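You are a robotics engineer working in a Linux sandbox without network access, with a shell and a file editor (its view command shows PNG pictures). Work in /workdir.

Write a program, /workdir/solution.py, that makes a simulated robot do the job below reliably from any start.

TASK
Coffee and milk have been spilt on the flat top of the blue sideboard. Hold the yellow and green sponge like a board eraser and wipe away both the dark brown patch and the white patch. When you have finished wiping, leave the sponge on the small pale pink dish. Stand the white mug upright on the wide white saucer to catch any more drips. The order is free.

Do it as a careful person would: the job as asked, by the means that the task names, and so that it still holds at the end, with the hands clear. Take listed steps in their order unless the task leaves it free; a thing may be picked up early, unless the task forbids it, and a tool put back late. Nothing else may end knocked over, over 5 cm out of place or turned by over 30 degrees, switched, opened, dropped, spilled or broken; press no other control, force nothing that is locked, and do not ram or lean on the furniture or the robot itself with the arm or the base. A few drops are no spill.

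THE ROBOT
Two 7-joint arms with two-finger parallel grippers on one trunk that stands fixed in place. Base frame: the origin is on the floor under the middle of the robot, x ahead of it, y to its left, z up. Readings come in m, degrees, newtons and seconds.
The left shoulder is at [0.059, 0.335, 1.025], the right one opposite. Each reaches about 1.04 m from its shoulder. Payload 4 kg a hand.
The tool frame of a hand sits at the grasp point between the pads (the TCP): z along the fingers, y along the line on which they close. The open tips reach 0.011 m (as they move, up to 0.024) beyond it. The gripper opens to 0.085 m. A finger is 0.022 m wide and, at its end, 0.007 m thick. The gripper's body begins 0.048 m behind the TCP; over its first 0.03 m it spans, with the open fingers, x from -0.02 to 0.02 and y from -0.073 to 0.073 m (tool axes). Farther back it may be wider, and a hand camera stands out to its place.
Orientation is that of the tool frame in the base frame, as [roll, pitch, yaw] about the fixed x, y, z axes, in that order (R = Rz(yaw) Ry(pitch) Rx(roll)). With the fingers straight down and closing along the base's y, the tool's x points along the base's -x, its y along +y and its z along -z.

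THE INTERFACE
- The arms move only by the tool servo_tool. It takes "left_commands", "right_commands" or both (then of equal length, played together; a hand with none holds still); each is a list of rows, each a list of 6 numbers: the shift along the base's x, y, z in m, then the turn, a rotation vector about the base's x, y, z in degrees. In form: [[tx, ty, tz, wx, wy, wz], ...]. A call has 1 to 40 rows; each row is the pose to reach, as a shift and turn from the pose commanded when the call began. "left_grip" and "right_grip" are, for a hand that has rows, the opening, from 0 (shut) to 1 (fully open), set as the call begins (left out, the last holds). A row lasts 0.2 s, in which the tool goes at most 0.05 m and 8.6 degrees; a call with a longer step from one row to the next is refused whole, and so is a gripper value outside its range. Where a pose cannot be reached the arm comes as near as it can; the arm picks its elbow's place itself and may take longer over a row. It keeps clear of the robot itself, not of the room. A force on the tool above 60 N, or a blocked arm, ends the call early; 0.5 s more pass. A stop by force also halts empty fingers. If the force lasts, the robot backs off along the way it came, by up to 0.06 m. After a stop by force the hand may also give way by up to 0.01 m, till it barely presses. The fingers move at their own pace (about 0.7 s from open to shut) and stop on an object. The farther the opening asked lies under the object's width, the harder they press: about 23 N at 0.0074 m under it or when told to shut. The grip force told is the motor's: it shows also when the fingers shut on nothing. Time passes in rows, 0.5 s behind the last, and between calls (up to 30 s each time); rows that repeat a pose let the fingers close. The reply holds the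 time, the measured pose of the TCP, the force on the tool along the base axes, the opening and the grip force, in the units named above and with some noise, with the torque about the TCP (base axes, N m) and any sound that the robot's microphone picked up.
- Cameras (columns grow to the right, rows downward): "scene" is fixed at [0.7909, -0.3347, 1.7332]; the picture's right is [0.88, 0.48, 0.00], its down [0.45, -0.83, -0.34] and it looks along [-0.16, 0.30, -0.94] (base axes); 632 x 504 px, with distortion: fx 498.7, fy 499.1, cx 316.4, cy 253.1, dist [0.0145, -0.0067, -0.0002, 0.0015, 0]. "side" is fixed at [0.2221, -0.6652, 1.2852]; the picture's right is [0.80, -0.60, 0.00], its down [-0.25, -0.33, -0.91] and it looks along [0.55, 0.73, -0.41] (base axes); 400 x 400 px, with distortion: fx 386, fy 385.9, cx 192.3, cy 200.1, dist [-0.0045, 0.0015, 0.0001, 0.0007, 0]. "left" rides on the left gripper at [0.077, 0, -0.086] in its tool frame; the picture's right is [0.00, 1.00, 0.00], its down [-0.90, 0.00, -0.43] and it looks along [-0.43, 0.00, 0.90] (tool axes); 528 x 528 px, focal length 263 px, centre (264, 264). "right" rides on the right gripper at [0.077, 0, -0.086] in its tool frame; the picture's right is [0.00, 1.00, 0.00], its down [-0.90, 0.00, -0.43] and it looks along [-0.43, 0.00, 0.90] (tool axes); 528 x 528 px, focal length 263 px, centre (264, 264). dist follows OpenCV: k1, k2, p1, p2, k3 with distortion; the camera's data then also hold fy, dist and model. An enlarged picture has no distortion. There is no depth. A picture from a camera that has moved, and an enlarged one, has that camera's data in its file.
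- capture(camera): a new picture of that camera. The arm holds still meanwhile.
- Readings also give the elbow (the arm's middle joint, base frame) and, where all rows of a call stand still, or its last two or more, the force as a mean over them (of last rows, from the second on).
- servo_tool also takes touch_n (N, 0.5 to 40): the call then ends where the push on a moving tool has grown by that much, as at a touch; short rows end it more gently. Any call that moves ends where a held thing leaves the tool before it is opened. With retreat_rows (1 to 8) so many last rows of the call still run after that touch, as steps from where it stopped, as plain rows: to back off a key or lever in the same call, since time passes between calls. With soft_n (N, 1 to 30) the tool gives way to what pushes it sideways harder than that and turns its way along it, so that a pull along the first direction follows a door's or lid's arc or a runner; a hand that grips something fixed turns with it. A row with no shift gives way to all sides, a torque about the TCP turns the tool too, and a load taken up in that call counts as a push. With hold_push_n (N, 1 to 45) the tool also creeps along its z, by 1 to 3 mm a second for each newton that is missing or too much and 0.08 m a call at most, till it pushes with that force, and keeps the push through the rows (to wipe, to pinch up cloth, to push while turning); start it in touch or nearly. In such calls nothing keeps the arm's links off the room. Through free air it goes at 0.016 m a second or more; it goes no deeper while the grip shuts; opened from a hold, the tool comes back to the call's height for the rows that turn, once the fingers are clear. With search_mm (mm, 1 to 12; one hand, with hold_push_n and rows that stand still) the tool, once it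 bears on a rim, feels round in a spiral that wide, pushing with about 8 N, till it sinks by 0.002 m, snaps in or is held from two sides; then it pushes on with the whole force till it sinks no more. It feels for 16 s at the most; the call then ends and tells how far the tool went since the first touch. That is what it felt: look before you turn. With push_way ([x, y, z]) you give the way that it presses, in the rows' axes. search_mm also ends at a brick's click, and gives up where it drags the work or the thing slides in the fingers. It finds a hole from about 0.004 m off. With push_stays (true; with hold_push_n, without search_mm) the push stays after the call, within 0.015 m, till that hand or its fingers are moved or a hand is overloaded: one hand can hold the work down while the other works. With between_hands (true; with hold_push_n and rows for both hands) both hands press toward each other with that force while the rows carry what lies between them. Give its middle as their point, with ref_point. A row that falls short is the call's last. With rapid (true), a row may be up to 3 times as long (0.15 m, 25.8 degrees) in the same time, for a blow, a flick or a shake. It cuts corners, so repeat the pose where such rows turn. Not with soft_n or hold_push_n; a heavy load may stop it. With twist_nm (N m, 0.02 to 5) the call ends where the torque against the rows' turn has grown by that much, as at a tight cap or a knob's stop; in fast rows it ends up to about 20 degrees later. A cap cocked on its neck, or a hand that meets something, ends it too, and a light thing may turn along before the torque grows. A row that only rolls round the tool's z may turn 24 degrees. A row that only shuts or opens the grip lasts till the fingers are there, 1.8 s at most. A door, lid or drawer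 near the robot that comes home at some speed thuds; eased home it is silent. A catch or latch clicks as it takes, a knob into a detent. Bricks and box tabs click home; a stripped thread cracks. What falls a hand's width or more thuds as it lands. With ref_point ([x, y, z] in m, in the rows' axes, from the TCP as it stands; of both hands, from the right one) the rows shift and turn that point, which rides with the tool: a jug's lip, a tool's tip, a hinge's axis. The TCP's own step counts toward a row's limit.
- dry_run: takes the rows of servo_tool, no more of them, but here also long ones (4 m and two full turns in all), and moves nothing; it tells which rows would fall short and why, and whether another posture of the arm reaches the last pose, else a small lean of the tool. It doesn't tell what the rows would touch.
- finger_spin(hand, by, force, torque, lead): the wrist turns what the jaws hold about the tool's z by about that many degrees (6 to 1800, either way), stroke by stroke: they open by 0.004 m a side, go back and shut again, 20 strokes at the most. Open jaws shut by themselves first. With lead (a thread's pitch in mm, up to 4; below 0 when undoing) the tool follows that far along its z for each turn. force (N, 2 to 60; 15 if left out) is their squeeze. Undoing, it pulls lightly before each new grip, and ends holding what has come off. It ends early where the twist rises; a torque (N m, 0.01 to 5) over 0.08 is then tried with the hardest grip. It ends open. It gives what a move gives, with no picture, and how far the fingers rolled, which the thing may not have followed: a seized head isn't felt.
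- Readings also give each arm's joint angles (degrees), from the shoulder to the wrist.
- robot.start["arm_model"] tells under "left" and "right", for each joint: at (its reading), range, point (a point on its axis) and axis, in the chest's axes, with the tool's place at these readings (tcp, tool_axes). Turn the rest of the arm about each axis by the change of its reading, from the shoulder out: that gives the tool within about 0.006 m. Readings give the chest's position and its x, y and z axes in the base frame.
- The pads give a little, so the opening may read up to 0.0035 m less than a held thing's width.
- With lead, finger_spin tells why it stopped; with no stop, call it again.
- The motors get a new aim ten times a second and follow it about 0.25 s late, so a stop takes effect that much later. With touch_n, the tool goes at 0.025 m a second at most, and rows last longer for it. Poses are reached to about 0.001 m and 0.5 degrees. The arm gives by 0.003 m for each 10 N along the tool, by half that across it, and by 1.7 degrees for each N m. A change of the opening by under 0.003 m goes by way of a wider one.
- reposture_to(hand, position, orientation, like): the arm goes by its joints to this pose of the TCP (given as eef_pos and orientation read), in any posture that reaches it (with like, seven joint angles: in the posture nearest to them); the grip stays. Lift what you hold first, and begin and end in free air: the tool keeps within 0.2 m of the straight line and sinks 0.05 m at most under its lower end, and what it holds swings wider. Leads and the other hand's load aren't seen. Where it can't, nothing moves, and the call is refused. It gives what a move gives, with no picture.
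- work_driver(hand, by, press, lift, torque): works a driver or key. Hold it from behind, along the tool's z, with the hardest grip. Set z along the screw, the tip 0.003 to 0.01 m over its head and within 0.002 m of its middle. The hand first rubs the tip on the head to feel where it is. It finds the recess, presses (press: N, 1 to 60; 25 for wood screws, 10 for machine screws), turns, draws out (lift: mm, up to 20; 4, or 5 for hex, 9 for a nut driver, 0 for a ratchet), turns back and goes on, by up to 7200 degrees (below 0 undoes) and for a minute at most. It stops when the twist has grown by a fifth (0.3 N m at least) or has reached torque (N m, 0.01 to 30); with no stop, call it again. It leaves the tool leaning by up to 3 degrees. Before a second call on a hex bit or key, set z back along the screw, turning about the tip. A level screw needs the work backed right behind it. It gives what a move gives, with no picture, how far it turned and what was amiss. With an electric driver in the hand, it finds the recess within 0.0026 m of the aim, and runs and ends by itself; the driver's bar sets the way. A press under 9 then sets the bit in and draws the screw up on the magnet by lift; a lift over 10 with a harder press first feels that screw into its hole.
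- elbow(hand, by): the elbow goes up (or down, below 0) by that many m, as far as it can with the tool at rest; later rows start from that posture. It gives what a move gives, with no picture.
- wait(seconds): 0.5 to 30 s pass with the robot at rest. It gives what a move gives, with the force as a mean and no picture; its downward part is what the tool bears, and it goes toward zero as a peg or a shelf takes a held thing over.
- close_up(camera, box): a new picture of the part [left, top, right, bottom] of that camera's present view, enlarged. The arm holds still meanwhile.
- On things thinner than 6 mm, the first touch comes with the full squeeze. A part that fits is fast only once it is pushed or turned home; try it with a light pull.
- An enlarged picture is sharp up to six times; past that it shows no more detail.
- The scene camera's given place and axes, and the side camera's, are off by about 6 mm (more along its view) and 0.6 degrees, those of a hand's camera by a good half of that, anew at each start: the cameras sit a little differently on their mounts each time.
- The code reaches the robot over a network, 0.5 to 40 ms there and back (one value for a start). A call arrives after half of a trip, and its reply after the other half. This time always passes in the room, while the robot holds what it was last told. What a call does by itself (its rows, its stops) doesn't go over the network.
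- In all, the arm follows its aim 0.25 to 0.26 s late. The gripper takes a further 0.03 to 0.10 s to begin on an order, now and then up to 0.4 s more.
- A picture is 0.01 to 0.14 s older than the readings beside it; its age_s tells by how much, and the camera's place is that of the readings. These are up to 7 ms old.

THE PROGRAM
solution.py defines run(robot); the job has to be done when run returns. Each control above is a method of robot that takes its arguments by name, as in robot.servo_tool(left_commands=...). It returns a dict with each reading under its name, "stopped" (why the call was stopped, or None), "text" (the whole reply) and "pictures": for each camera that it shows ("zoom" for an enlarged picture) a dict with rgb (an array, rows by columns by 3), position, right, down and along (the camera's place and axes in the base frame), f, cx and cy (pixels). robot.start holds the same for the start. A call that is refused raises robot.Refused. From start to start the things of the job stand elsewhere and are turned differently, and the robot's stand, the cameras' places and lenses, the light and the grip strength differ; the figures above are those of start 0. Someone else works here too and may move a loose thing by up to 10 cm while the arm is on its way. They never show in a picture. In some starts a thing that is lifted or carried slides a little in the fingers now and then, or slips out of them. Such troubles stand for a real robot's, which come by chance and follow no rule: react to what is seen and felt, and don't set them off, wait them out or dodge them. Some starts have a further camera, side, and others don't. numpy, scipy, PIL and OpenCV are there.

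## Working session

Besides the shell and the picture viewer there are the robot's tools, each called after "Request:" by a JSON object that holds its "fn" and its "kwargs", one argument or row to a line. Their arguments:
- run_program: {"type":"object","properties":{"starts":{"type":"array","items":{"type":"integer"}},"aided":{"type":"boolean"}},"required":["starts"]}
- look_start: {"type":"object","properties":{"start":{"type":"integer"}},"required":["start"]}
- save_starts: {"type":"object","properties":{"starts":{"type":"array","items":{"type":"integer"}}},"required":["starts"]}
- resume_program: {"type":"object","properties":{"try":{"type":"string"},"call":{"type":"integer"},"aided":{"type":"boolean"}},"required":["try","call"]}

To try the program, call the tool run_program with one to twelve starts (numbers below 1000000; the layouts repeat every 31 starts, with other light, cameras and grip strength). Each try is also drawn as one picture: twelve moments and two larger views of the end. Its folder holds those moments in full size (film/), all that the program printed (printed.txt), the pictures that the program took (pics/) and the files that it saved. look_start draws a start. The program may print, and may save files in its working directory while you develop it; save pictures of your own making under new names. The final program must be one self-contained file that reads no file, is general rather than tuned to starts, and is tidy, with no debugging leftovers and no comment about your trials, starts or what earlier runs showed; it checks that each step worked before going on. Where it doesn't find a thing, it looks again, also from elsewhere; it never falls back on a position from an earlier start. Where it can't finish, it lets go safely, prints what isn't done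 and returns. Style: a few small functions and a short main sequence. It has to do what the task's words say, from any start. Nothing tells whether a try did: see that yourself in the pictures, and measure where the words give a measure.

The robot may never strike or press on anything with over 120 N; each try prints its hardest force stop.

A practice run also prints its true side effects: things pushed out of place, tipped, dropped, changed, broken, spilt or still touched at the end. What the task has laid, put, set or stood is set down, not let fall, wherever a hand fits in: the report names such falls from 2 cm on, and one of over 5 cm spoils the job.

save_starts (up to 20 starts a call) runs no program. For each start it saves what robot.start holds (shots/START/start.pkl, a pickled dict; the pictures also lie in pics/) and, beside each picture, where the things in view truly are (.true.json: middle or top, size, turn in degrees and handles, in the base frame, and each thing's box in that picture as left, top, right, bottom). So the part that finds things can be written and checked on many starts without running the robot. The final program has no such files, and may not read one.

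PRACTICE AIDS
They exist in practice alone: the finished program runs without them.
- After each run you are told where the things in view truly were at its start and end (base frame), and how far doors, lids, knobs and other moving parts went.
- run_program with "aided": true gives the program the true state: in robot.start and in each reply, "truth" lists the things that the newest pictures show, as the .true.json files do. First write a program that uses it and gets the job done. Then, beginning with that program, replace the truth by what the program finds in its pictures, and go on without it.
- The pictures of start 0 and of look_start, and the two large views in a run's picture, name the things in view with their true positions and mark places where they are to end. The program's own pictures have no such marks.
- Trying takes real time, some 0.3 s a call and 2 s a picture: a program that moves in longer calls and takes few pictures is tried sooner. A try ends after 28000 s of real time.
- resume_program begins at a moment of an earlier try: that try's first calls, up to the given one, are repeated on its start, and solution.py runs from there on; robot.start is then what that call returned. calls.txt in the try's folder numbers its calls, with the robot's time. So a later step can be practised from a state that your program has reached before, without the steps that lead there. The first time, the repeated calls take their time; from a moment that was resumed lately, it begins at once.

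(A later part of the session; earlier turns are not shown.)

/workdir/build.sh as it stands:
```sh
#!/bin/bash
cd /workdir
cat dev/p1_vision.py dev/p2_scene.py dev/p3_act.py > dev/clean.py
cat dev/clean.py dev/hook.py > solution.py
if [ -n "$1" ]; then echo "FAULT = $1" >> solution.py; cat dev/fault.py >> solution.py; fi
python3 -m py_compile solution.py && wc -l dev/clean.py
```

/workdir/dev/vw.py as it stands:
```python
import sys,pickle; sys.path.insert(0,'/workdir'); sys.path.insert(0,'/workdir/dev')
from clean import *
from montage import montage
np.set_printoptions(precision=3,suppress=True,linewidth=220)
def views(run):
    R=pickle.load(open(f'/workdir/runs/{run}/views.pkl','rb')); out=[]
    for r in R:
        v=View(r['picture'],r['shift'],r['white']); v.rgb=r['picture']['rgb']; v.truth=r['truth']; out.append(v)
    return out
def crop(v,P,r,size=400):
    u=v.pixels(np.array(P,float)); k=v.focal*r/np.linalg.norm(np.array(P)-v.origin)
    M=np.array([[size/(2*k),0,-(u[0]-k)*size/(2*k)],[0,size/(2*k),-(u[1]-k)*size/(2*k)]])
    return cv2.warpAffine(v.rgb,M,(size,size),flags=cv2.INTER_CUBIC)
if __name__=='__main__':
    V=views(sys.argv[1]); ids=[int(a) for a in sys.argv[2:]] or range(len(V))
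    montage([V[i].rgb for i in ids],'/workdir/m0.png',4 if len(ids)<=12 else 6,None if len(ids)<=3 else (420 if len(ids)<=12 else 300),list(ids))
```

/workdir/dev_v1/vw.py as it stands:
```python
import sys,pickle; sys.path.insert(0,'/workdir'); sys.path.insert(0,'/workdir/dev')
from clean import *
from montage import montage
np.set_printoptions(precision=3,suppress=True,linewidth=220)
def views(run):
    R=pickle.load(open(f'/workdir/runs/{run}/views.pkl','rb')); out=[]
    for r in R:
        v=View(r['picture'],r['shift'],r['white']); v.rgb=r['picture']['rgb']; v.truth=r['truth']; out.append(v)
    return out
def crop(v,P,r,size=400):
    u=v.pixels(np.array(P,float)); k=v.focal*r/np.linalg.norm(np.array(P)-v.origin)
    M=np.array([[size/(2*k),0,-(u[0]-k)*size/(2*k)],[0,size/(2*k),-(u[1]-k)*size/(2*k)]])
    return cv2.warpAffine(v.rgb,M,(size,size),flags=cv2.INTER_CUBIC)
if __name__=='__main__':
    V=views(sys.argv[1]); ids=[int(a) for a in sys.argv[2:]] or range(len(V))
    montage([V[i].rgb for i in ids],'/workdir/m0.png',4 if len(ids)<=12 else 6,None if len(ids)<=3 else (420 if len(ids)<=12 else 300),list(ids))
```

```bash
cd /workdir && cat dev/t_scene.py dev/t_plan.py dev/summ.py && (time python3 dev/t_scene.py 2>&1 | tail -30)
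```

```text
import sys,time; sys.path.insert(0,'/workdir/dev')
from data import *
exec(open('/workdir/dev/p1_vision.py').read()+open('/workdir/dev/p2_scene.py').read())
np.set_printoptions(precision=3,suppress=True,linewidth=220)
D=load()
def mk(s):
    cal={}
    for k in('sl','sr'):
        p=D[s][k]; pose=p['pose']*[1,1,1,1,-1,1]-[0,0,0,180,0,0]; cal[p['hand']]=calibrate(p,pose)
    out={}
    for k,p in D[s].items():
        pose=p['pose']*[1,1,1,1,-1,1]-[0,0,0,180,0,0]; sh,w=cal[p['hand']]; out[k]=View(p,turn_of(pose)@sh,w)
    return out
if __name__=='__main__':
  from montage import montage
  ims=[]
  for s in D:
    VV=mk(s); t=time.time(); sc=Scene([VV['sl'],VV['sr']]); T=D[s]['sr']['truth']; c=centres(T)
    print(s,'wall %.3f'%sc.wall,{n:round(float(distance(p,c[n])*1000),1) for n,p in sc.things.items()},'yaw',(sc.things['mug'][3]-T['white mug']['yaw']+180)%360-180,[(np.round(p.mean(0)[:2],3).tolist(),round(len(p)*CELL**2*1e4)) for p in sc.patches.values()],list(sc.patches),len(sc.clutter),'%.1f'%(time.time()-t))
    im=np.zeros(MAP.shape,np.uint8); im[sc.inset>0]=(40,60,120)
    def dot(P,col):
        i=np.rint((P[:,:2]-MAP[0,0,:2])/CELL).astype(int); im[i[:,0],i[:,1]]=col
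    for p in sc.patches.values(): dot(p,(255,255,0))
    dot(sc.clutter,(255,0,0))
    for n,p in sc.things.items(): dot(placed(SOLID[n],p)[0],(255,255,255))
    b=T.get('tissue box')
    if b: dot(placed(grid(np.linspace(-.5,.5,40)*b['size'][0],[-b['size'][1]/2,b['size'][1]/2],[0]),np.r_[b['centre'],b['yaw'],0,0])[0],(0,255,0))
    ims.append(im[::-1,::-1].copy())
  montage(ims,'/workdir/m0.png',3,None,list(D))
import sys,time; sys.path.insert(0,'/workdir/dev')
from t_scene import mk,D
from clean import *
np.set_printoptions(precision=3,suppress=True,linewidth=220)
def chain(sc):
    ways=sorted((w for h in SIDE for w in rate_holds(sc,'mug',h,[sc.seat('mug')])),key=lambda w:w[0]); c,h,g=ways[0]; c-=25*.076; ht=g[2]; g=grasping(g,sc.things['mug'])
    grip=Grip(h,'mug',ht,g[4],sc.things['mug'][3]-g[5]); goal=plan_seat(sc,grip,[sc.seat('mug')])
    txt='mug %s c%.2f z%.3f lean %d head %d rel %d'%(h,c,g[2],g[4],g[5],(grip.yaw+180)%360-180)
    if goal is not None:
        w=plan_carry(sc,grip,g,goal); txt+=' -> %d lift %.3f bend %.2f st %.2f'%(goal[5],w[1,2]-g[2],distance(w[1],(w[0]+w[2])/2),strain(h,between(w,.02),sc.obstacles('mug'),sc.wall,grip).max())
        sc.things['mug']=np.r_[goal[:2],.806,goal[5]+grip.yaw,0,0]
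    else: txt+=' NOSEAT'
    P=list(sc.patches.values())
    ways=sorted((w for h in SIDE for w in rate_holds(sc,'sponge',h,[p.mean(0) for p in P]+[sc.seat('sponge')])),key=lambda w:w[0]); c,h,g=ways[0]; c-=25*.032; g=grasping(g,sc.things['sponge'])
    grip=Grip(h,'sponge',.032,g[4],0)
    txt+=' | sponge %s c%.2f tw %d lean %d head %d mis %d'%(h,c,g[3],g[4],g[5],(g[5]-sc.things['sponge'][3]+90)%180-90)
    for p in P[::-1]:
        st=plan_strokes(sc,grip,p); w=plan_carry(sc,grip,g,st[0]); g=st[-1]
        txt+=' | l%.3f h%d %s'%(w[1,2]-.832,st[0,5],np.round(distance(st[::2],st[1::2])*1000))
    goal=plan_seat(sc,grip,[sc.seat('sponge')])
    txt+=' | dish %s'%(None if goal is None else (goal[5],round(plan_carry(sc,grip,g,goal)[1,2]-.832,3)),)
    return txt.replace('np.float64','')
if __name__=='__main__':
  for s in D:
    VV=mk(s); sc=Scene([VV['sl'],VV['sr']]); t=time.time()
    print(s,chain(sc),'%.1fs'%(time.time()-t))
import sys,re,glob,ast; sys.path.insert(0,'/workdir/dev')
from vw import *
def num(s): return np.array(ast.literal_eval(s),float)
def body(T):
    m=T['white mug']; a=np.radians(m['yaw']); d=T['shell dish']; b=np.radians(d['yaw'])
    return dict(mug=np.array(m['centre'][:2])-0.0195*np.array([np.cos(a),np.sin(a)]),dish=np.array(d['centre'][:2])-0.007*np.array([np.cos(b),np.sin(b)]),saucer=np.array(T['saucer']['centre'][:2]),sponge=np.array(T['sponge']['centre'][:2]))
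if __name__=='__main__':
  ims=[];lab=[]
  runs=sorted((r for p in sys.argv[1:] for r in glob.glob(f'/workdir/runs/{p}*')),key=lambda r:(r.split('/')[-1][:3],int(r.split('start')[1])))
  for r in runs:
    name=r.split('/')[-1]; L=open(r+'/log.txt').read().split('\n'); V=views(name); txt=name
    if V[-1].truth:
        c=body(V[-1].truth); txt+=' mug %.0f(t%s) sp %.0f'%(distance(c['mug'],c['saucer'])*1e3,V[-1].truth['white mug']['tilt'],distance(c['sponge'],c['dish'])*1e3)
    big=[];snd=[]
    for l in L:
        m=re.match(r'\s+#(\d+) t .*? F (\[.*?\]) T (\[.*?\]) w (\S+) (\S+)',l)
        if m:
            F=num(m[2])
            if 'hold_push' not in l and 'stopped' not in l and np.linalg.norm(F)>(6.5 if '_grip' in l else 4.2): big.append('#%s%s'%(m[1],F.tolist()))
            if 'hold_push' in l and np.linalg.norm(F)>11: big.append('#%s%s'%(m[1],F.tolist()))
            if "['" in l: snd.append('#'+m[1]+l[l.index("['"):][:80])
    txt+=' td '+' '.join('%.0f'%(float(l.split()[-1])*1e3) for l in L if l.startswith('< touch_down'))
    txt+=' lift '+' '.join('%.3f'%float(l.split('[[')[1].split()[2]) for l in L if l.startswith('< plan_carry'))
    txt+=' grasp '+' '.join(re.sub(r"\s|array|[\(\)\[\]']",'',l.split('s (')[1].split('array')[0]+l.split('array')[2]).replace('.,',',') for l in [l for l in L if l.startswith('< plan_grasp')][1::2])
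    txt+=' dryfail %d'%sum('dry' in l and 'every row' not in l for l in L)
    print(txt,big or '',snd or '',[l[6:].replace('Setback: ','')[:60] for l in L if l.startswith('PRINT') and 'Done.' not in l] or '')
    p=[l for l in L if l.startswith('< survey')][0]; m=re.findall(r"'(?:coffee|milk)', array\((\[.*?\])\)",p); P=np.mean([num(x) for x in m],0)
    ims.append(crop(V[-2],[P[0]+.06,P[1]-.02,.8],.2,380)); lab.append(name)
  montage(ims,'/workdir/m0.png',5,None,lab)
0 wall 0.940 {'sponge': 0.9, 'saucer': 0.6, 'mug': 2.9, 'dish': 1.2} yaw 0.0 [([0.667, -0.047], 28), ([0.67, 0.11], 33)] ['coffee', 'milk'] 244 2.1
1 wall 0.945 {'sponge': 0.1, 'saucer': 0.9, 'mug': 3.5, 'dish': 2.1} yaw 1.0 [([0.668, -0.05], 24), ([0.67, 0.109], 30)] ['coffee', 'milk'] 240 2.0
2 wall 0.943 {'sponge': 2.0, 'saucer': 1.2, 'mug': 2.1, 'dish': 1.8} yaw -3.0 [([0.666, -0.05], 30), ([0.668, 0.108], 33)] ['coffee', 'milk'] 239 1.7
3 wall 0.943 {'sponge': 1.9, 'saucer': 2.2, 'mug': 3.3, 'dish': 2.6} yaw -2.0 [([0.667, -0.096], 25), ([0.668, 0.061], 28)] ['coffee', 'milk'] 241 1.9
4 wall 0.940 {'sponge': 3.4, 'saucer': 2.9, 'mug': 6.0, 'dish': 4.3} yaw 1.0 [([0.665, -0.05], 25), ([0.669, 0.105], 28)] ['coffee', 'milk'] 246 1.9
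5 wall 0.943 {'sponge': 4.8, 'saucer': 1.3, 'mug': 1.3, 'dish': 2.5} yaw -2.0 [([0.667, 0.001], 27), ([0.669, 0.158], 32)] ['coffee', 'milk'] 244 1.7
6 wall 0.990 {'sponge': 0.9, 'saucer': 3.6, 'mug': 5.1, 'dish': 2.1} yaw 2.0 [([0.715, -0.049], 29), ([0.714, 0.107], 30)] ['coffee', 'milk'] 246 2.0
7 wall 0.940 {'sponge': 0.7, 'saucer': 1.0, 'mug': 2.6, 'dish': 2.7} yaw 0.0 [([0.668, 0.001], 30), ([0.67, 0.158], 34)] ['coffee', 'milk'] 241 2.0
8 wall 0.943 {'sponge': 4.7, 'saucer': 2.0, 'mug': 3.2, 'dish': 5.3} yaw -2.0 [([0.667, 0.001], 27), ([0.668, 0.159], 31)] ['coffee', 'milk'] 241 1.8
9 wall 0.945 {'sponge': 1.0, 'saucer': 2.1, 'mug': 1.2, 'dish': 1.2} yaw 2.0 [([0.669, 0.002], 26), ([0.668, 0.157], 28)] ['coffee', 'milk'] 240 1.6
10 wall 0.948 {'sponge': 3.7, 'saucer': 3.8, 'mug': 3.4, 'dish': 5.3} yaw -3.0 [([0.67, -0.05], 27), ([0.672, 0.107], 31)] ['coffee', 'milk'] 242 2.0
11 wall 0.998 {'sponge': 2.2, 'saucer': 4.5, 'mug': 0.9, 'dish': 1.6} yaw -1.0 [([0.721, 0.001], 27), ([0.72, 0.157], 30)] ['coffee', 'milk'] 244 1.7
12 wall 0.995 {'sponge': 4.8, 'saucer': 2.3, 'mug': 1.2, 'dish': 0.8} yaw 1.0 [([0.719, -0.046], 27), ([0.721, 0.112], 31)] ['coffee', 'milk'] 246 2.1
13 wall 1.003 {'sponge': 4.3, 'saucer': 2.9, 'mug': 0.4, 'dish': 7.6} yaw -3.0 [([0.72, -0.049], 27), ([0.721, 0.108], 32)] ['coffee', 'milk'] 243 1.7
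14 wall 0.940 {'sponge': 1.2, 'saucer': 1.5, 'mug': 5.0, 'dish': 3.5} yaw 1.0 [([0.666, -0.099], 28), ([0.667, 0.059], 33)] ['coffee', 'milk'] 243 1.6
16 wall 0.945 {'sponge': 0.1, 'saucer': 1.4, 'mug': 0.4, 'dish': 2.7} yaw 0.0 [([0.668, -0.048], 24), ([0.668, 0.107], 27)] ['coffee', 'milk'] 243 1.6
17 wall 0.998 {'sponge': 1.4, 'saucer': 5.9, 'mug': 2.6, 'dish': 4.5} yaw 0.0 [([0.722, -0.097], 26), ([0.724, 0.06], 31)] ['coffee', 'milk'] 241 2.0
18 wall 0.948 {'sponge': 1.0, 'saucer': 0.8, 'mug': 1.1, 'dish': 3.0} yaw -1.0 [([0.668, -0.047], 29), ([0.67, 0.11], 31)] ['coffee', 'milk'] 236 1.6
19 wall 0.948 {'sponge': 1.6, 'saucer': 0.2, 'mug': 1.3, 'dish': 2.8} yaw 1.0 [([0.668, -0.046], 28), ([0.669, 0.109], 32)] ['coffee', 'milk'] 244 1.7
real	1m11.391s
user	1m9.733s
sys	0m11.900s
```

```bash
cd /workdir && (time python3 dev/t_plan.py 2>&1 | tail -45)
```

```text
0 mug right c0.42 z0.884 lean 65 head 59 rel 42 -> 20 lift 0.030 bend 0.00 st 0.20 | sponge right c0.54 tw 0 lean 30 head 96 mis 0 | l0.030 h40 [99. 99. 99.] | l0.030 h20 [84. 84. 84.] | dish ((-10.0), (0.045)) 7.7s
1 mug left c0.26 z0.876 lean 40 head -24 rel 163 -> -30 lift 0.030 bend 0.00 st 0.21 | sponge right c0.35 tw 0 lean 20 head 33 mis 0 | l0.030 h40 [97. 97. 97.] | l0.030 h10 [89. 89. 89.] | dish ((10.0), (0.045)) 6.8s
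2 mug left c0.29 z0.876 lean 35 head -29 rel -57 -> -20 lift 0.030 bend 0.00 st 0.20 | sponge right c0.39 tw 0 lean 20 head -26 mis 0 | l0.030 h10 [83. 83. 83.] | l0.030 h30 [85. 85. 85.] | dish ((0.0), (0.045)) 6.3s
3 mug right c0.06 z0.876 lean 39 head 15 rel -24 -> -10 lift 0.030 bend 0.00 st 0.24 | sponge right c0.36 tw 0 lean 19 head -14 mis 0 | l0.030 h30 [84. 84. 84.] | l0.030 h20 [79. 79. 79.] | dish ((0.0), (0.045)) 6.8s
4 mug left c0.27 z0.876 lean 39 head -4 rel 170 -> -30 lift 0.030 bend 0.04 st 0.20 | sponge right c0.44 tw 0 lean 20 head 93 mis 0 | l0.030 h40 [92. 92. 92.] | l0.030 h20 [77. 77. 77.] | dish ((0.0), (0.045)) 7.7s
5 mug left c0.03 z0.876 lean 34 head 9 rel 20 -> -20 lift 0.030 bend 0.00 st 0.19 | sponge right c0.38 tw 0 lean 30 head -3 mis 0 | l0.030 h50 [102. 102. 102.] | l0.030 h30 [87. 87. 87.] | dish ((20.0), (0.045)) 6.6s
6 mug right c0.51 z0.884 lean 69 head 65 rel 46 -> 10 lift 0.030 bend 0.00 st 0.19 | sponge right c0.41 tw 0 lean 29 head -40 mis 0 | l0.030 h30 [76. 76. 76.] | l0.030 h20 [84. 84. 84.] | dish ((0.0), (0.045)) 6.9s
7 mug left c0.25 z0.876 lean 39 head -9 rel 166 -> -20 lift 0.030 bend 0.00 st 0.20 | sponge right c0.52 tw 0 lean 39 head -66 mis 0 | l0.030 h40 [99. 99. 99.] | l0.030 h30 [87. 87. 87.] | dish ((0.0), (0.045)) 6.4s
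8 mug left c0.43 z0.880 lean 45 head 24 rel -172 -> -30 lift 0.030 bend 0.00 st 0.23 | sponge right c0.38 tw 0 lean 29 head -16 mis 0 | l0.030 h40 [98. 98. 98.] | l0.030 h30 [81. 81. 81.] | dish ((0.0), (0.045)) 6.0s
9 mug left c0.81 z0.888 lean 39 head -9 rel 118 -> -10 lift 0.030 bend 0.00 st 0.70 | sponge right c0.52 tw 0 lean 29 head 82 mis 0 | l0.030 h20 [75. 75. 75.] | l0.030 h30 [84. 84. 84.] | dish ((-10.0), (0.045)) 6.1s
10 mug left c0.23 z0.876 lean 40 head -45 rel -45 -> -30 lift 0.030 bend 0.00 st 0.24 | sponge right c0.36 tw 0 lean 19 head -9 mis 0 | l0.030 h40 [91. 91. 91.] | l0.030 h20 [84. 84. 84.] | dish ((0.0), (0.045)) 5.4s
11 mug left c0.25 z0.876 lean 39 head -15 rel -168 -> -20 lift 0.030 bend 0.00 st 0.21 | sponge right c0.44 tw 0 lean 40 head -20 mis 0 | l0.030 h30 [78. 78. 78.] | l0.030 h30 [89. 89. 89.] | dish ((10.0), (0.045)) 5.8s
12 mug left c0.50 z0.884 lean 50 head -10 rel 175 -> -20 lift 0.030 bend 0.04 st 0.22 | sponge right c0.46 tw 0 lean 45 head -15 mis 0 | l0.030 h30 [93. 93. 93.] | l0.030 h20 [85. 85. 85.] | dish ((0.0), (0.045)) 6.3s
13 mug left c0.22 z0.880 lean 54 head -29 rel -18 -> -20 lift 0.030 bend 0.00 st 0.21 | sponge right c0.42 tw 0 lean 40 head -36 mis 0 | l0.030 h30 [91. 91. 91.] | l0.030 h20 [85. 85. 85.] | dish ((-10.0), (0.045)) 6.0s
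14 mug right c0.28 z0.876 lean 40 head 35 rel 172 -> 20 lift 0.030 bend 0.00 st 0.20 | sponge right c0.52 tw 0 lean 14 head -98 mis 0 | l0.045 h30 [92. 92. 92.] | l0.030 h10 [86. 86. 86.] | dish ((0.0), (0.045)) 6.2s
16 mug left c0.02 z0.876 lean 39 head -15 rel 0 -> -20 lift 0.030 bend 0.00 st 0.19 | sponge right c0.34 tw 0 lean 19 head 13 mis 0 | l0.030 h40 [75. 75. 75.] | l0.030 h20 [86. 86. 86.] | dish ((0.0), (0.045)) 5.0s
17 mug left c0.93 z0.888 lean 59 head -9 rel 157 -> -30 lift 0.030 bend 0.00 st 0.27 | sponge right c0.77 tw 0 lean 30 head -81 mis 15 | l0.045 h30 [92. 92. 92.] | l0.030 h0 [84. 84. 84.] | dish ((0.0), (0.045)) 5.5s
18 mug left c0.02 z0.876 lean 40 head -20 rel 8 -> -30 lift 0.045 bend 0.00 st 0.03 | sponge right c0.53 tw 0 lean 30 head -84 mis 0 | l0.030 h30 [94. 94. 94.] | l0.030 h20 [86. 86. 86.] | dish ((20.0), (0.045)) 5.1s
19 mug left c0.59 z0.884 lean 39 head -15 rel 132 -> -20 lift 0.030 bend 0.00 st 0.51 | sponge right c0.53 tw 0 lean 19 head -72 mis 0 | l0.030 h20 [89. 89. 89.] | l0.030 h30 [85. 85. 85.] | dish ((0.0), (0.045)) 5.7s
real	2m56.624s
user	2m49.983s
sys	0m18.144s
```

```bash
cd /workdir && ./build.sh '{"mug":(0.06,0.11),"sponge":(0.02,0.085)}'
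```

```text
766 dev/clean.py
```

Request:
{"fn": "run_program", "kwargs": {
  "starts": [93,125,127,129,131,138],
  "aided": true
}}

```text
start 93: the program ran to its end; ended at 242 s after 102 calls; force stops 0; side effects: none; picture: runs/016_start93/film.png
truly, at the start (base frame, m): sponge middle [0.684, -0.175, 0.816]; shell dish middle [0.831, -0.313, 0.814], turned 166.0 degrees; white mug middle [0.842, 0.133, 0.849], turned 102.0 degrees; saucer middle [0.851, -0.111, 0.81], turned 156.0 degrees; tissue box middle [0.729, 0.401, 0.836], turned -72.0 degrees
truly, at the end (base frame, m): sponge middle [0.84, -0.314, 0.842]; shell dish middle [0.83, -0.315, 0.814], turned 161.0 degrees; white mug middle [0.866, -0.094, 0.855], turned 56.0 degrees; saucer middle [0.852, -0.111, 0.81], turned 156.0 degrees; tissue box middle [0.729, 0.401, 0.836], turned -72.0 degrees
truly, parts that move: top wrapping sideboard drawer slides from 0 (shut) to 308 (open) mm: 0 at the start, 0 to 0 on the way, 0 at the end; middle wrapping sideboard drawer slides from 0 (shut) to 308 (open) mm: 0 at the start, 0 to 0 on the way, 0 at the end
drop mug at 0.096 lift 0.030
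Setback: the mug is not in the fingers
drop sponge at 0.077 lift 0.045
Setback: the sponge is not in the fingers
Done.

start 125: the program ran to its end; ended at 215 s after 99 calls; force stops 0; side effects: none; picture: runs/016_start125/film.png
truly, at the start (base frame, m): sponge middle [0.652, -0.166, 0.816]; shell dish middle [0.654, -0.341, 0.814], turned 163.0 degrees; white mug middle [0.883, 0.169, 0.849], turned 137.0 degrees; saucer middle [0.83, -0.065, 0.81], turned 113.0 degrees
truly, at the end (base frame, m): sponge middle [0.663, -0.345, 0.842]; shell dish middle [0.654, -0.341, 0.814], turned 162.0 degrees; white mug middle [0.821, -0.055, 0.855], turned 134.0 degrees; saucer middle [0.83, -0.066, 0.81], turned 113.0 degrees; tissue box middle [0.729, 0.402, 0.836], turned -72.0 degrees
drop mug at 0.089 lift 0.030
Setback: the mug is not in the fingers
drop sponge at 0.031 lift 0.045
Setback: the sponge is not in the fingers
Done.

start 127: the program ran to its end; ended at 247 s after 117 calls; force stops 0; side effects: none; picture: runs/016_start127/film.png
truly, at the start (base frame, m): sponge middle [0.662, -0.221, 0.816]; shell dish middle [0.82, -0.238, 0.814], turned 36.0 degrees; white mug middle [0.831, 0.079, 0.849], turned -7.0 degrees; saucer middle [0.865, -0.066, 0.81], turned 173.0 degrees
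truly, at the end (base frame, m): sponge middle [0.816, -0.244, 0.842]; shell dish middle [0.826, -0.246, 0.814], turned 38.0 degrees; white mug middle [0.881, -0.081, 0.855], turned -39.0 degrees; saucer middle [0.866, -0.068, 0.81], turned 175.0 degrees; tissue box middle [0.729, 0.351, 0.836], turned -72.0 degrees
Setback: the mug is no longer where it was
drop mug at 0.061 lift 0.030
Setback: the mug is not in the fingers
drop sponge at 0.057 lift 0.045
Setback: the sponge is not in the fingers
Done.

start 129: the program ran to its end; ended at 221 s after 105 calls; force stops 0; side effects: none; picture: runs/016_start129/film.png
truly, at the start (base frame, m): sponge middle [0.665, -0.257, 0.816]; shell dish middle [0.853, -0.124, 0.814], turned 162.0 degrees; white mug middle [0.838, 0.246, 0.849], turned 32.0 degrees; saucer middle [0.835, 0.075, 0.81], turned 88.0 degrees
truly, at the end (base frame, m): sponge middle [0.862, -0.126, 0.842]; shell dish middle [0.853, -0.124, 0.814], turned 162.0 degrees; white mug middle [0.853, 0.072, 0.855], turned -6.0 degrees; saucer middle [0.832, 0.072, 0.81], turned 86.0 degrees; tissue box middle [0.729, 0.451, 0.836], turned -72.0 degrees
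drop mug at 0.102 lift 0.030
Setback: the mug is not in the fingers
drop sponge at 0.028 lift 0.045
Setback: the sponge is not in the fingers
Done.

start 131: the program ran to its end; ended at 251 s after 124 calls; force stops 0; side effects: none; picture: runs/016_start131/film.png
truly, at the start (base frame, m): sponge middle [0.69, -0.251, 0.816]; shell dish middle [0.887, -0.227, 0.814], turned 79.0 degrees; white mug middle [0.815, 0.178, 0.849], turned 156.0 degrees; saucer middle [0.87, -0.009, 0.81], turned -37.0 degrees
truly, at the end (base frame, m): sponge middle [0.883, -0.22, 0.842]; shell dish middle [0.888, -0.227, 0.814], turned 79.0 degrees; white mug middle [0.857, -0.002, 0.855], turned 152.0 degrees; saucer middle [0.868, -0.009, 0.81], turned -39.0 degrees; tissue box middle [0.729, 0.451, 0.836], turned -72.0 degrees
drop mug at 0.094 lift 0.030
Setback: the mug is not in the fingers
drop sponge at 0.030 lift 0.045
Setback: the sponge is not in the fingers
Done.

start 138: the program ran to its end; ended at 235 s after 106 calls; force stops 0; side effects: none; picture: runs/016_start138/film.png
truly, at the start (base frame, m): sponge middle [0.653, -0.474, 0.816]; shell dish middle [0.657, -0.27, 0.814], turned -30.0 degrees; white mug middle [0.818, 0.088, 0.849], turned -154.0 degrees; saucer middle [0.849, -0.114, 0.81], turned -77.0 degrees; tissue box middle [0.729, 0.351, 0.836], turned -72.0 degrees
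truly, at the end (base frame, m): sponge middle [0.65, -0.265, 0.842]; shell dish middle [0.658, -0.272, 0.814], turned -30.0 degrees; white mug middle [0.833, -0.124, 0.855], turned -147.0 degrees; saucer middle [0.849, -0.115, 0.81], turned -77.0 degrees; tissue box middle [0.729, 0.351, 0.836], turned -72.0 degrees
Setback: the mug is not in the fingers
drop sponge at 0.055 lift 0.045
Setback: the sponge is not in the fingers
Done.
```

```bash
cd /workdir && python3 dev/summ.py 016 && grep -n -B12 -A40 "not in the fingers" runs/016_start138/log.txt | head -90 | cut -c1-260
```

```text
016_start93 mug 3(t0) sp 5 td 8 9 8 37 lift 0.914 0.929 0.862 0.862 0.877 0.877 grasp right,0.846,0.114,0.884,0,65,60. right,0.852,0.015,0.892,-17.428,40.92,69.261 right,0.684,-0.176,0.832,0,30,96.519 right,0.801,-0.235,0.848,-26.391,26.296,20.987 dryfail 0   ['drop mug at 0.096 lift 0.030', 'the mug is not in the fingers', 'drop sponge at 0.077 lift 0.045', 'the sponge is not in the fingers']
016_start125 mug 5(t0) sp 3 td 6 6 7 32 lift 0.906 0.921 0.862 0.862 0.877 0.877 grasp left,0.895,0.156,0.876,0,40,-30. left,0.855,0.022,0.876,0,40,-40. right,0.652,-0.165,0.832,0,20,33.525 right,0.664,-0.31,0.858,0,30,1.348 dryfail 0   ['drop mug at 0.089 lift 0.030', 'the mug is not in the fingers', 'drop sponge at 0.031 lift 0.045', 'the sponge is not in the fingers']
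016_start127 mug 1(t0) sp 8 td 8 7 6 37 lift 0.910 0.910 0.862 0.862 0.877 0.877 grasp right,0.813,0.081,0.876,0,40,20. left,0.838,0.157,0.88,0,50,15. left,0.862,0.012,0.885,-10.873,49.979,-26.662 right,0.662,-0.222,0.832,0,20,-14.708 right,0.776,-0.172,0.848,-32.964,7.515,38.903 dryfail 0   ['the mug is no longer where it was', 'drop mug at 0.061 lift 0.030', 'the mug is not in the fingers', 'drop sponge at 0.057 lift 0.045', 'the sponge is not in the fingers']
016_start129 mug 3(t0) sp 2 td 6 7 8 33 lift 0.906 0.921 0.906 0.862 0.862 0.877 0.877 grasp left,0.823,0.236,0.876,0,35,10. left,0.824,0.178,0.876,0,40,10. right,0.665,-0.257,0.832,0,30,-2.787 right,0.845,-0.111,0.858,0,35,19.957 dryfail 0   ['drop mug at 0.102 lift 0.030', 'the mug is not in the fingers', 'drop sponge at 0.028 lift 0.045', 'the sponge is not in the fingers']
016_start131 mug 7(t0) sp 14 td 9 7 7 30 31 lift 0.906 0.906 0.862 0.862 0.877 0.877 0.877 grasp left,0.831,0.171,0.876,0,40,-10. left,0.849,0.087,0.876,0,40,-25. right,0.688,-0.25,0.832,0,35,-66.073 right,0.863,-0.211,0.858,0,40,1.937 right,0.885,-0.24,0.858,0,40,-1.602 dryfail 0   ['drop mug at 0.094 lift 0.030', 'the mug is not in the fingers', 'drop sponge at 0.030 lift 0.045', 'the sponge is not in the fingers']
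016_start138 mug 2(t0) sp 4 td 8 7 8 37 lift 0.906 0.906 0.877 0.862 0.877 0.877 grasp right,0.835,0.096,0.876,0,40,35. right,0.878,-0.001,0.876,0,40,35. right,0.654,-0.475,0.832,-0,15,-98.125 right,0.643,-0.186,0.851,-32.414,26.942,23.157 dryfail 0   ['the mug is not in the fingers', 'drop sponge at 0.055 lift 0.045', 'the sponge is not in the fingers']
42-       mug [ 0.835  0.096  0.8   37.336  0.     0.   ] 0.69
43-    locate mug True [  0.835   0.096   0.8   204.      0.      0.   ]
44-  #15 t 32.7 r 9 {'touch_n': 4} [0.8343, 0.0956, 0.8758] [-180.0, -39.9, 35.0] F [-0.6, -0.7, -0.1] T [0.01, 0.01, 0.01] w 0.0853 0.1  
45-  #16 t 34.8 r 6 {'right_grip': 0.7764705882352941} [0.8343, 0.0954, 0.876] [-180.0, -39.9, 35.0] F [-0.1, -0.9, 1.0] T [0.0, 0.02, -0.02] w 0.0768 35.8  
46-< take 2.7s 
47-> hover
48-> plan_seat
49-< plan_seat 0.0s [ 0.85  -0.114  0.882  0.    40.    20.   ]
50-> plan_carry
51-< plan_carry 0.3s [[ 0.835  0.096  0.906  0.    40.    35.   ] [ 0.843 -0.009  0.906  0.    40.    27.5  ] [ 0.85  -0.114  0.906  0.    40.    20.   ]]
52-  #17 t 36.4 l 4  [0.5678, 0.4563, 1.1683] [179.5, -28.0, -14.8] F [-0.2, -0.2, 0.2] T [0.01, 0.02, 0.03] w 0.0852 0.1  
53-  #18 t 39.2 r 12  [0.8429, -0.0309, 0.9071] [-179.7, -40.2, 25.7] F [0.2, 1.3, -0.2] T [-0.01, -0.01, -0.02] w 0.0663 0.1 stopped in row 12 (right hand): the held thing left the tool; the commanded pose is now the measured one 
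54:PRINT Setback: the mug is not in the fingers
55-> let_go
56-  #19 t 41.3 r 6 {'right_grip': 1.0} [0.8436, -0.0303, 0.9072] [-179.7, -40.2, 25.8] F [0.4, 0.1, -0.5] T [0.03, -0.01, -0.01] w 0.0852 0.1  
57-  #20 t 43.9 r 10  [0.7792, -0.0602, 0.9899] [-179.7, -40.2, 25.8] F [-0.4, -1.3, 0.0] T [-0.02, 0.02, 0.02] w 0.0852 0.0  
58-< let_go 0.0s 
59-> survey
60-  #21 t 46.4 r 10  [0.5899, -0.2197, 1.1701] [-179.9, -28.1, 0.3] F [0.3, 0.3, -0.6] T [0.0, 0.0, 0.0] w 0.0852 0.1  
61-  #22 t 48.5 l 8  [0.5877, 0.2217, 1.1688] [179.3, -28.0, 0.5] F [-0.3, -0.1, 0.8] T [-0.01, -0.01, 0.0] w 0.0852 0.0  
62-  #23 capture {'camera': 'left'}
63-    view 4 onge[0.653,-0.474,0.816] dish[0.657,-0.27,0.814,-30.0,0]  mug[0.866,-0.015,0.849,-132.0,1] ucer[0.849,-0.115,0.81,-77.0,0]  box[0.729,0.351,0.836,-72.0,0]
64-  #24 capture {'camera': 'right'}
65-    view 5 onge[0.653,-0.474,0.816] dish[0.657,-0.27,0.814,-30.0,0]  mug[0.866,-0.015,0.849,-132.0,1] ucer[0.849,-0.115,0.81,-77.0,0]  box[0.729,0.351,0.836,-72.0,0]
66-       sponge None 0.00
67-       sponge [  0.655  -0.475   0.798 -98.382  -0.     -0.   ] 0.87
68-    locate sponge True [  0.655  -0.475   0.8   -98.382  -0.     -0.   ]
69-       saucer [  0.85   -0.117   0.8   -55.041   0.      0.   ] 0.73
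70-       saucer [ 0.85  -0.113  0.8   24.563  0.     0.   ] 0.80
71-    locate saucer True [ 0.85  -0.115  0.8   24.563  0.     0.   ]
72-       mug [  0.877  -0.001   0.8   -40.313   0.      0.   ] 0.63
73-       mug [ 0.876  0.001  0.8   40.403  0.     0.   ] 0.63
74-    locate mug True [  0.877   0.      0.8   228.      0.      0.   ]
75-       dish None 0.00
76-       dish [  0.651  -0.266   0.8   -53.392   0.      0.   ] 0.80
77-    locate dish True [  0.651  -0.266   0.8   -53.392   0.      0.   ]
78-< survey 1.2s ({'saucer': array([ 0.85 , -0.115,  0.8  , 24.563,  0.   ,  0.   ]), 'dish': array([  0.651,  -0.266,   0.8  , -53.392,   0.   ,   0.   ]), 'sponge': array([  0.655,  -0.475,   0.8  , -98.382,  -0.   ,  -0.   ]), 'mug': array([  0.877,   0.   
79-> take
80-> plan_grasp
81-  #25 dry every row is in reach
82-< plan_grasp 1.6s ('right', array([ 0.   ,  0.   ,  0.076,  0.   , 40.   , 35.   ]), array([ 0.877,  0.   ,  0.876,  0.   , 40.   , 35.   ]))
83-  #26 t 53.0 l 5  [0.5672, 0.322, 1.17] [179.6, -28.2, -14.8] F [0.6, -0.1, 0.5] T [0.02, 0.03, -0.01] w 0.0852 0.1  
84-  #27 t 54.2 l 3  [0.5699, 0.3189, 1.1699] [-179.9, -27.8, -15.0] F [0.3, 0.2, -1.0] T [0.0, 0.01, 0.03] w 0.0852 0.0  
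85-  #28 t 56.9 r 11  [0.8196, -0.0413, 0.9573] [-179.9, -40.2, 34.8] F [0.3, 0.2, 0.4] T [-0.02, -0.02, -0.03] w 0.0852 0.1  
86-  #29 t 58.0 r 3  [0.8188, -0.0397, 0.9614] [-179.9, -40.2, 35.3] F [1.6, -0.3, -0.1] T [-0.02, 0.01, -0.02] w 0.0852 0.1  
87-  #30 capture {'camera': 'right'}
88-    view 6 onge[0.653,-0.474,0.816] dish[0.657,-0.27,0.814,-30.0,0]  mug[0.866,-0.015,0.849,-132.0,1] ucer[0.849,-0.115,0.81,-77.0,0]  box[0.729,0.351,0.836,-72.0,0]
89-       mug [ 0.878 -0.001  0.8   33.422  0.     0.   ] 0.66
90-    locate mug True [  0.878  -0.001   0.8   228.      0.      0.   ]
91-> plan_grasp
92-  #31 dry every row is in reach
93-< plan_grasp 0.8s ('right', array([ 0.   ,  0.   ,  0.076,  0.   , 40.   , 35.   ]), array([ 0.878, -0.001,  0.876,  0.   , 40.   , 35.   ]))
94-  #32 t 60.5 r 5  [0.8457, -0.0214, 0.9248] [179.6, -39.7, 35.7] F [-0.2, -0.2, -0.5] T [-0.01, 0.02, -0.02] w 0.0852 0.0  
--
196-  #74 t 173.6 r 35 {'hold_push_n': 6, 'push_way': [0, 0, -1]} [0.667, -0.0952, 0.8329] [-179.7, -15.2, 9.8] F [0.5, 2.5, 5.0] T [0.08, -0.01, 0.0] w 0.0423 7.3  
197-  #75 t 181.2 r 35 {'hold_push_n': 6, 'push_way': [0, 0, -1]} [0.6703, -0.057, 0.8328] [179.7, -15.1, 9.7] F [1.2, -3.1, 5.9] T [-0.08, -0.06, -0.01] w 0.0423 7.4  
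198-< scrub 0.8s 
199-> hover
200-> plan_seat
201-< plan_seat 0.0s [ 0.651 -0.266  0.858  0.    15.    20.   ]
202-> plan_carry
203-< plan_carry 0.2s [[ 0.669 -0.054  0.877  0.    15.    10.   ] [ 0.66  -0.16   0.877  0.    15.    15.   ] [ 0.651 -0.266  0.877  0.    15.    20.   ]]
204-  #76 t 183.3 l 7  [0.5691, 0.3051, 1.17] [-179.8, -28.0, -14.9] F [0.3, -0.1, -0.5] T [-0.01, 0.01, -0.04] w 0.0852 0.0  
205-  #77 t 186.7 r 14  [0.6561, -0.2111, 0.8764] [-180.0, -15.1, 16.9] F [0.7, -0.5, -0.2] T [-0.02, 0.01, -0.02] w 0.0413 5.7  
206-PRINT drop sponge at 0.055 lift 0.045
207-  #78 t 188.6 r 6 {'right_grip': 0.7529411764705882} [0.6559, -0.2112, 0.8755] [179.9, -15.1, 17.4] F [-0.6, 0.5, -0.3] T [-0.01, 0.0, 0.0] w 0.0635 0.1  
208:PRINT Setback: the sponge is not in the fingers
209-> let_go
210-  #79 t 190.7 r 6 {'right_grip': 1.0} [0.6559, -0.2112, 0.8754] [-180.0, -15.1, 17.4] F [-0.3, -0.1, 0.2] T [-0.05, -0.04, 0.0] w 0.0854 0.0  
211-  #80 t 193.2 r 10  [0.6284, -0.2197, 0.982] [179.9, -15.1, 17.4] F [0.6, 0.3, -0.6] T [-0.03, -0.01, 0.01] w 0.0854 0.0  
212-< let_go 0.0s 
213-> survey
214-  #81 t 195.2 r 7  [0.5904, -0.2201, 1.1662] [179.9, -27.9, -0.1] F [0.5, -0.8, -0.4] T [0.0, -0.02, -0.01] w 0.0854 0.0  
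215-  #82 t 196.7 l 5  [0.5902, 0.2179, 1.1662] [179.9, -27.9, 0.2] F [0.4, 0.0, 1.1] T [-0.02, -0.04, -0.02] w 0.0852 0.1  
216-  #83 capture {'camera': 'left'}
217-    view 13 onge[0.652,-0.196,0.83] dish[0.657,-0.27,0.814,-30.0,0]  mug[0.833,-0.124,0.855,-147.0,0] ucer[0.849,-0.115,0.81,-77.0,0]  box[0.729,0.351,0.836,-72.0,0]
218-  #84 capture {'camera': 'right'}
219-    view 14 onge[0.652,-0.196,0.83] dish[0.657,-0.27,0.814,-30.0,0]  mug[0.833,-0.124,0.855,-147.0,0] ucer[0.849,-0.115,0.81,-77.0,0]  box[0.729,0.351,0.836,-72.0,0]
220-       sponge [ 0.655 -0.219  0.786  7.814 -0.    -0.   ] -0.17
221-       sponge [ 0.651 -0.199  0.815 18.553 -0.    -0.   ] 0.69
222-       sponge [  0.662  -0.222   0.793  17.291 -25.235 -28.335] 0.12
223-       sponge [  0.655  -0.207   0.814  18.326 -34.762 -10.829] 0.91
224-    locate sponge True [  0.655  -0.207   0.814  18.326 -34.762 -10.829]
225-       saucer [  0.85   -0.116   0.8   -54.896   0.      0.   ] 0.62
226-       saucer [ 0.849 -0.113  0.8   24.846  0.     0.   ] 0.65
227-    locate saucer True [ 0.849 -0.114  0.8   24.846  0.     0.   ]
228-       mug [  0.848  -0.114   0.806 -54.912   0.      0.   ] 0.51
229-       mug [ 0.848 -0.112  0.806 25.275  0.     0.   ] 0.57
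230-    locate mug True [  0.848  -0.113   0.806 213.      0.      0.   ]
231-       dish None 0.00
```

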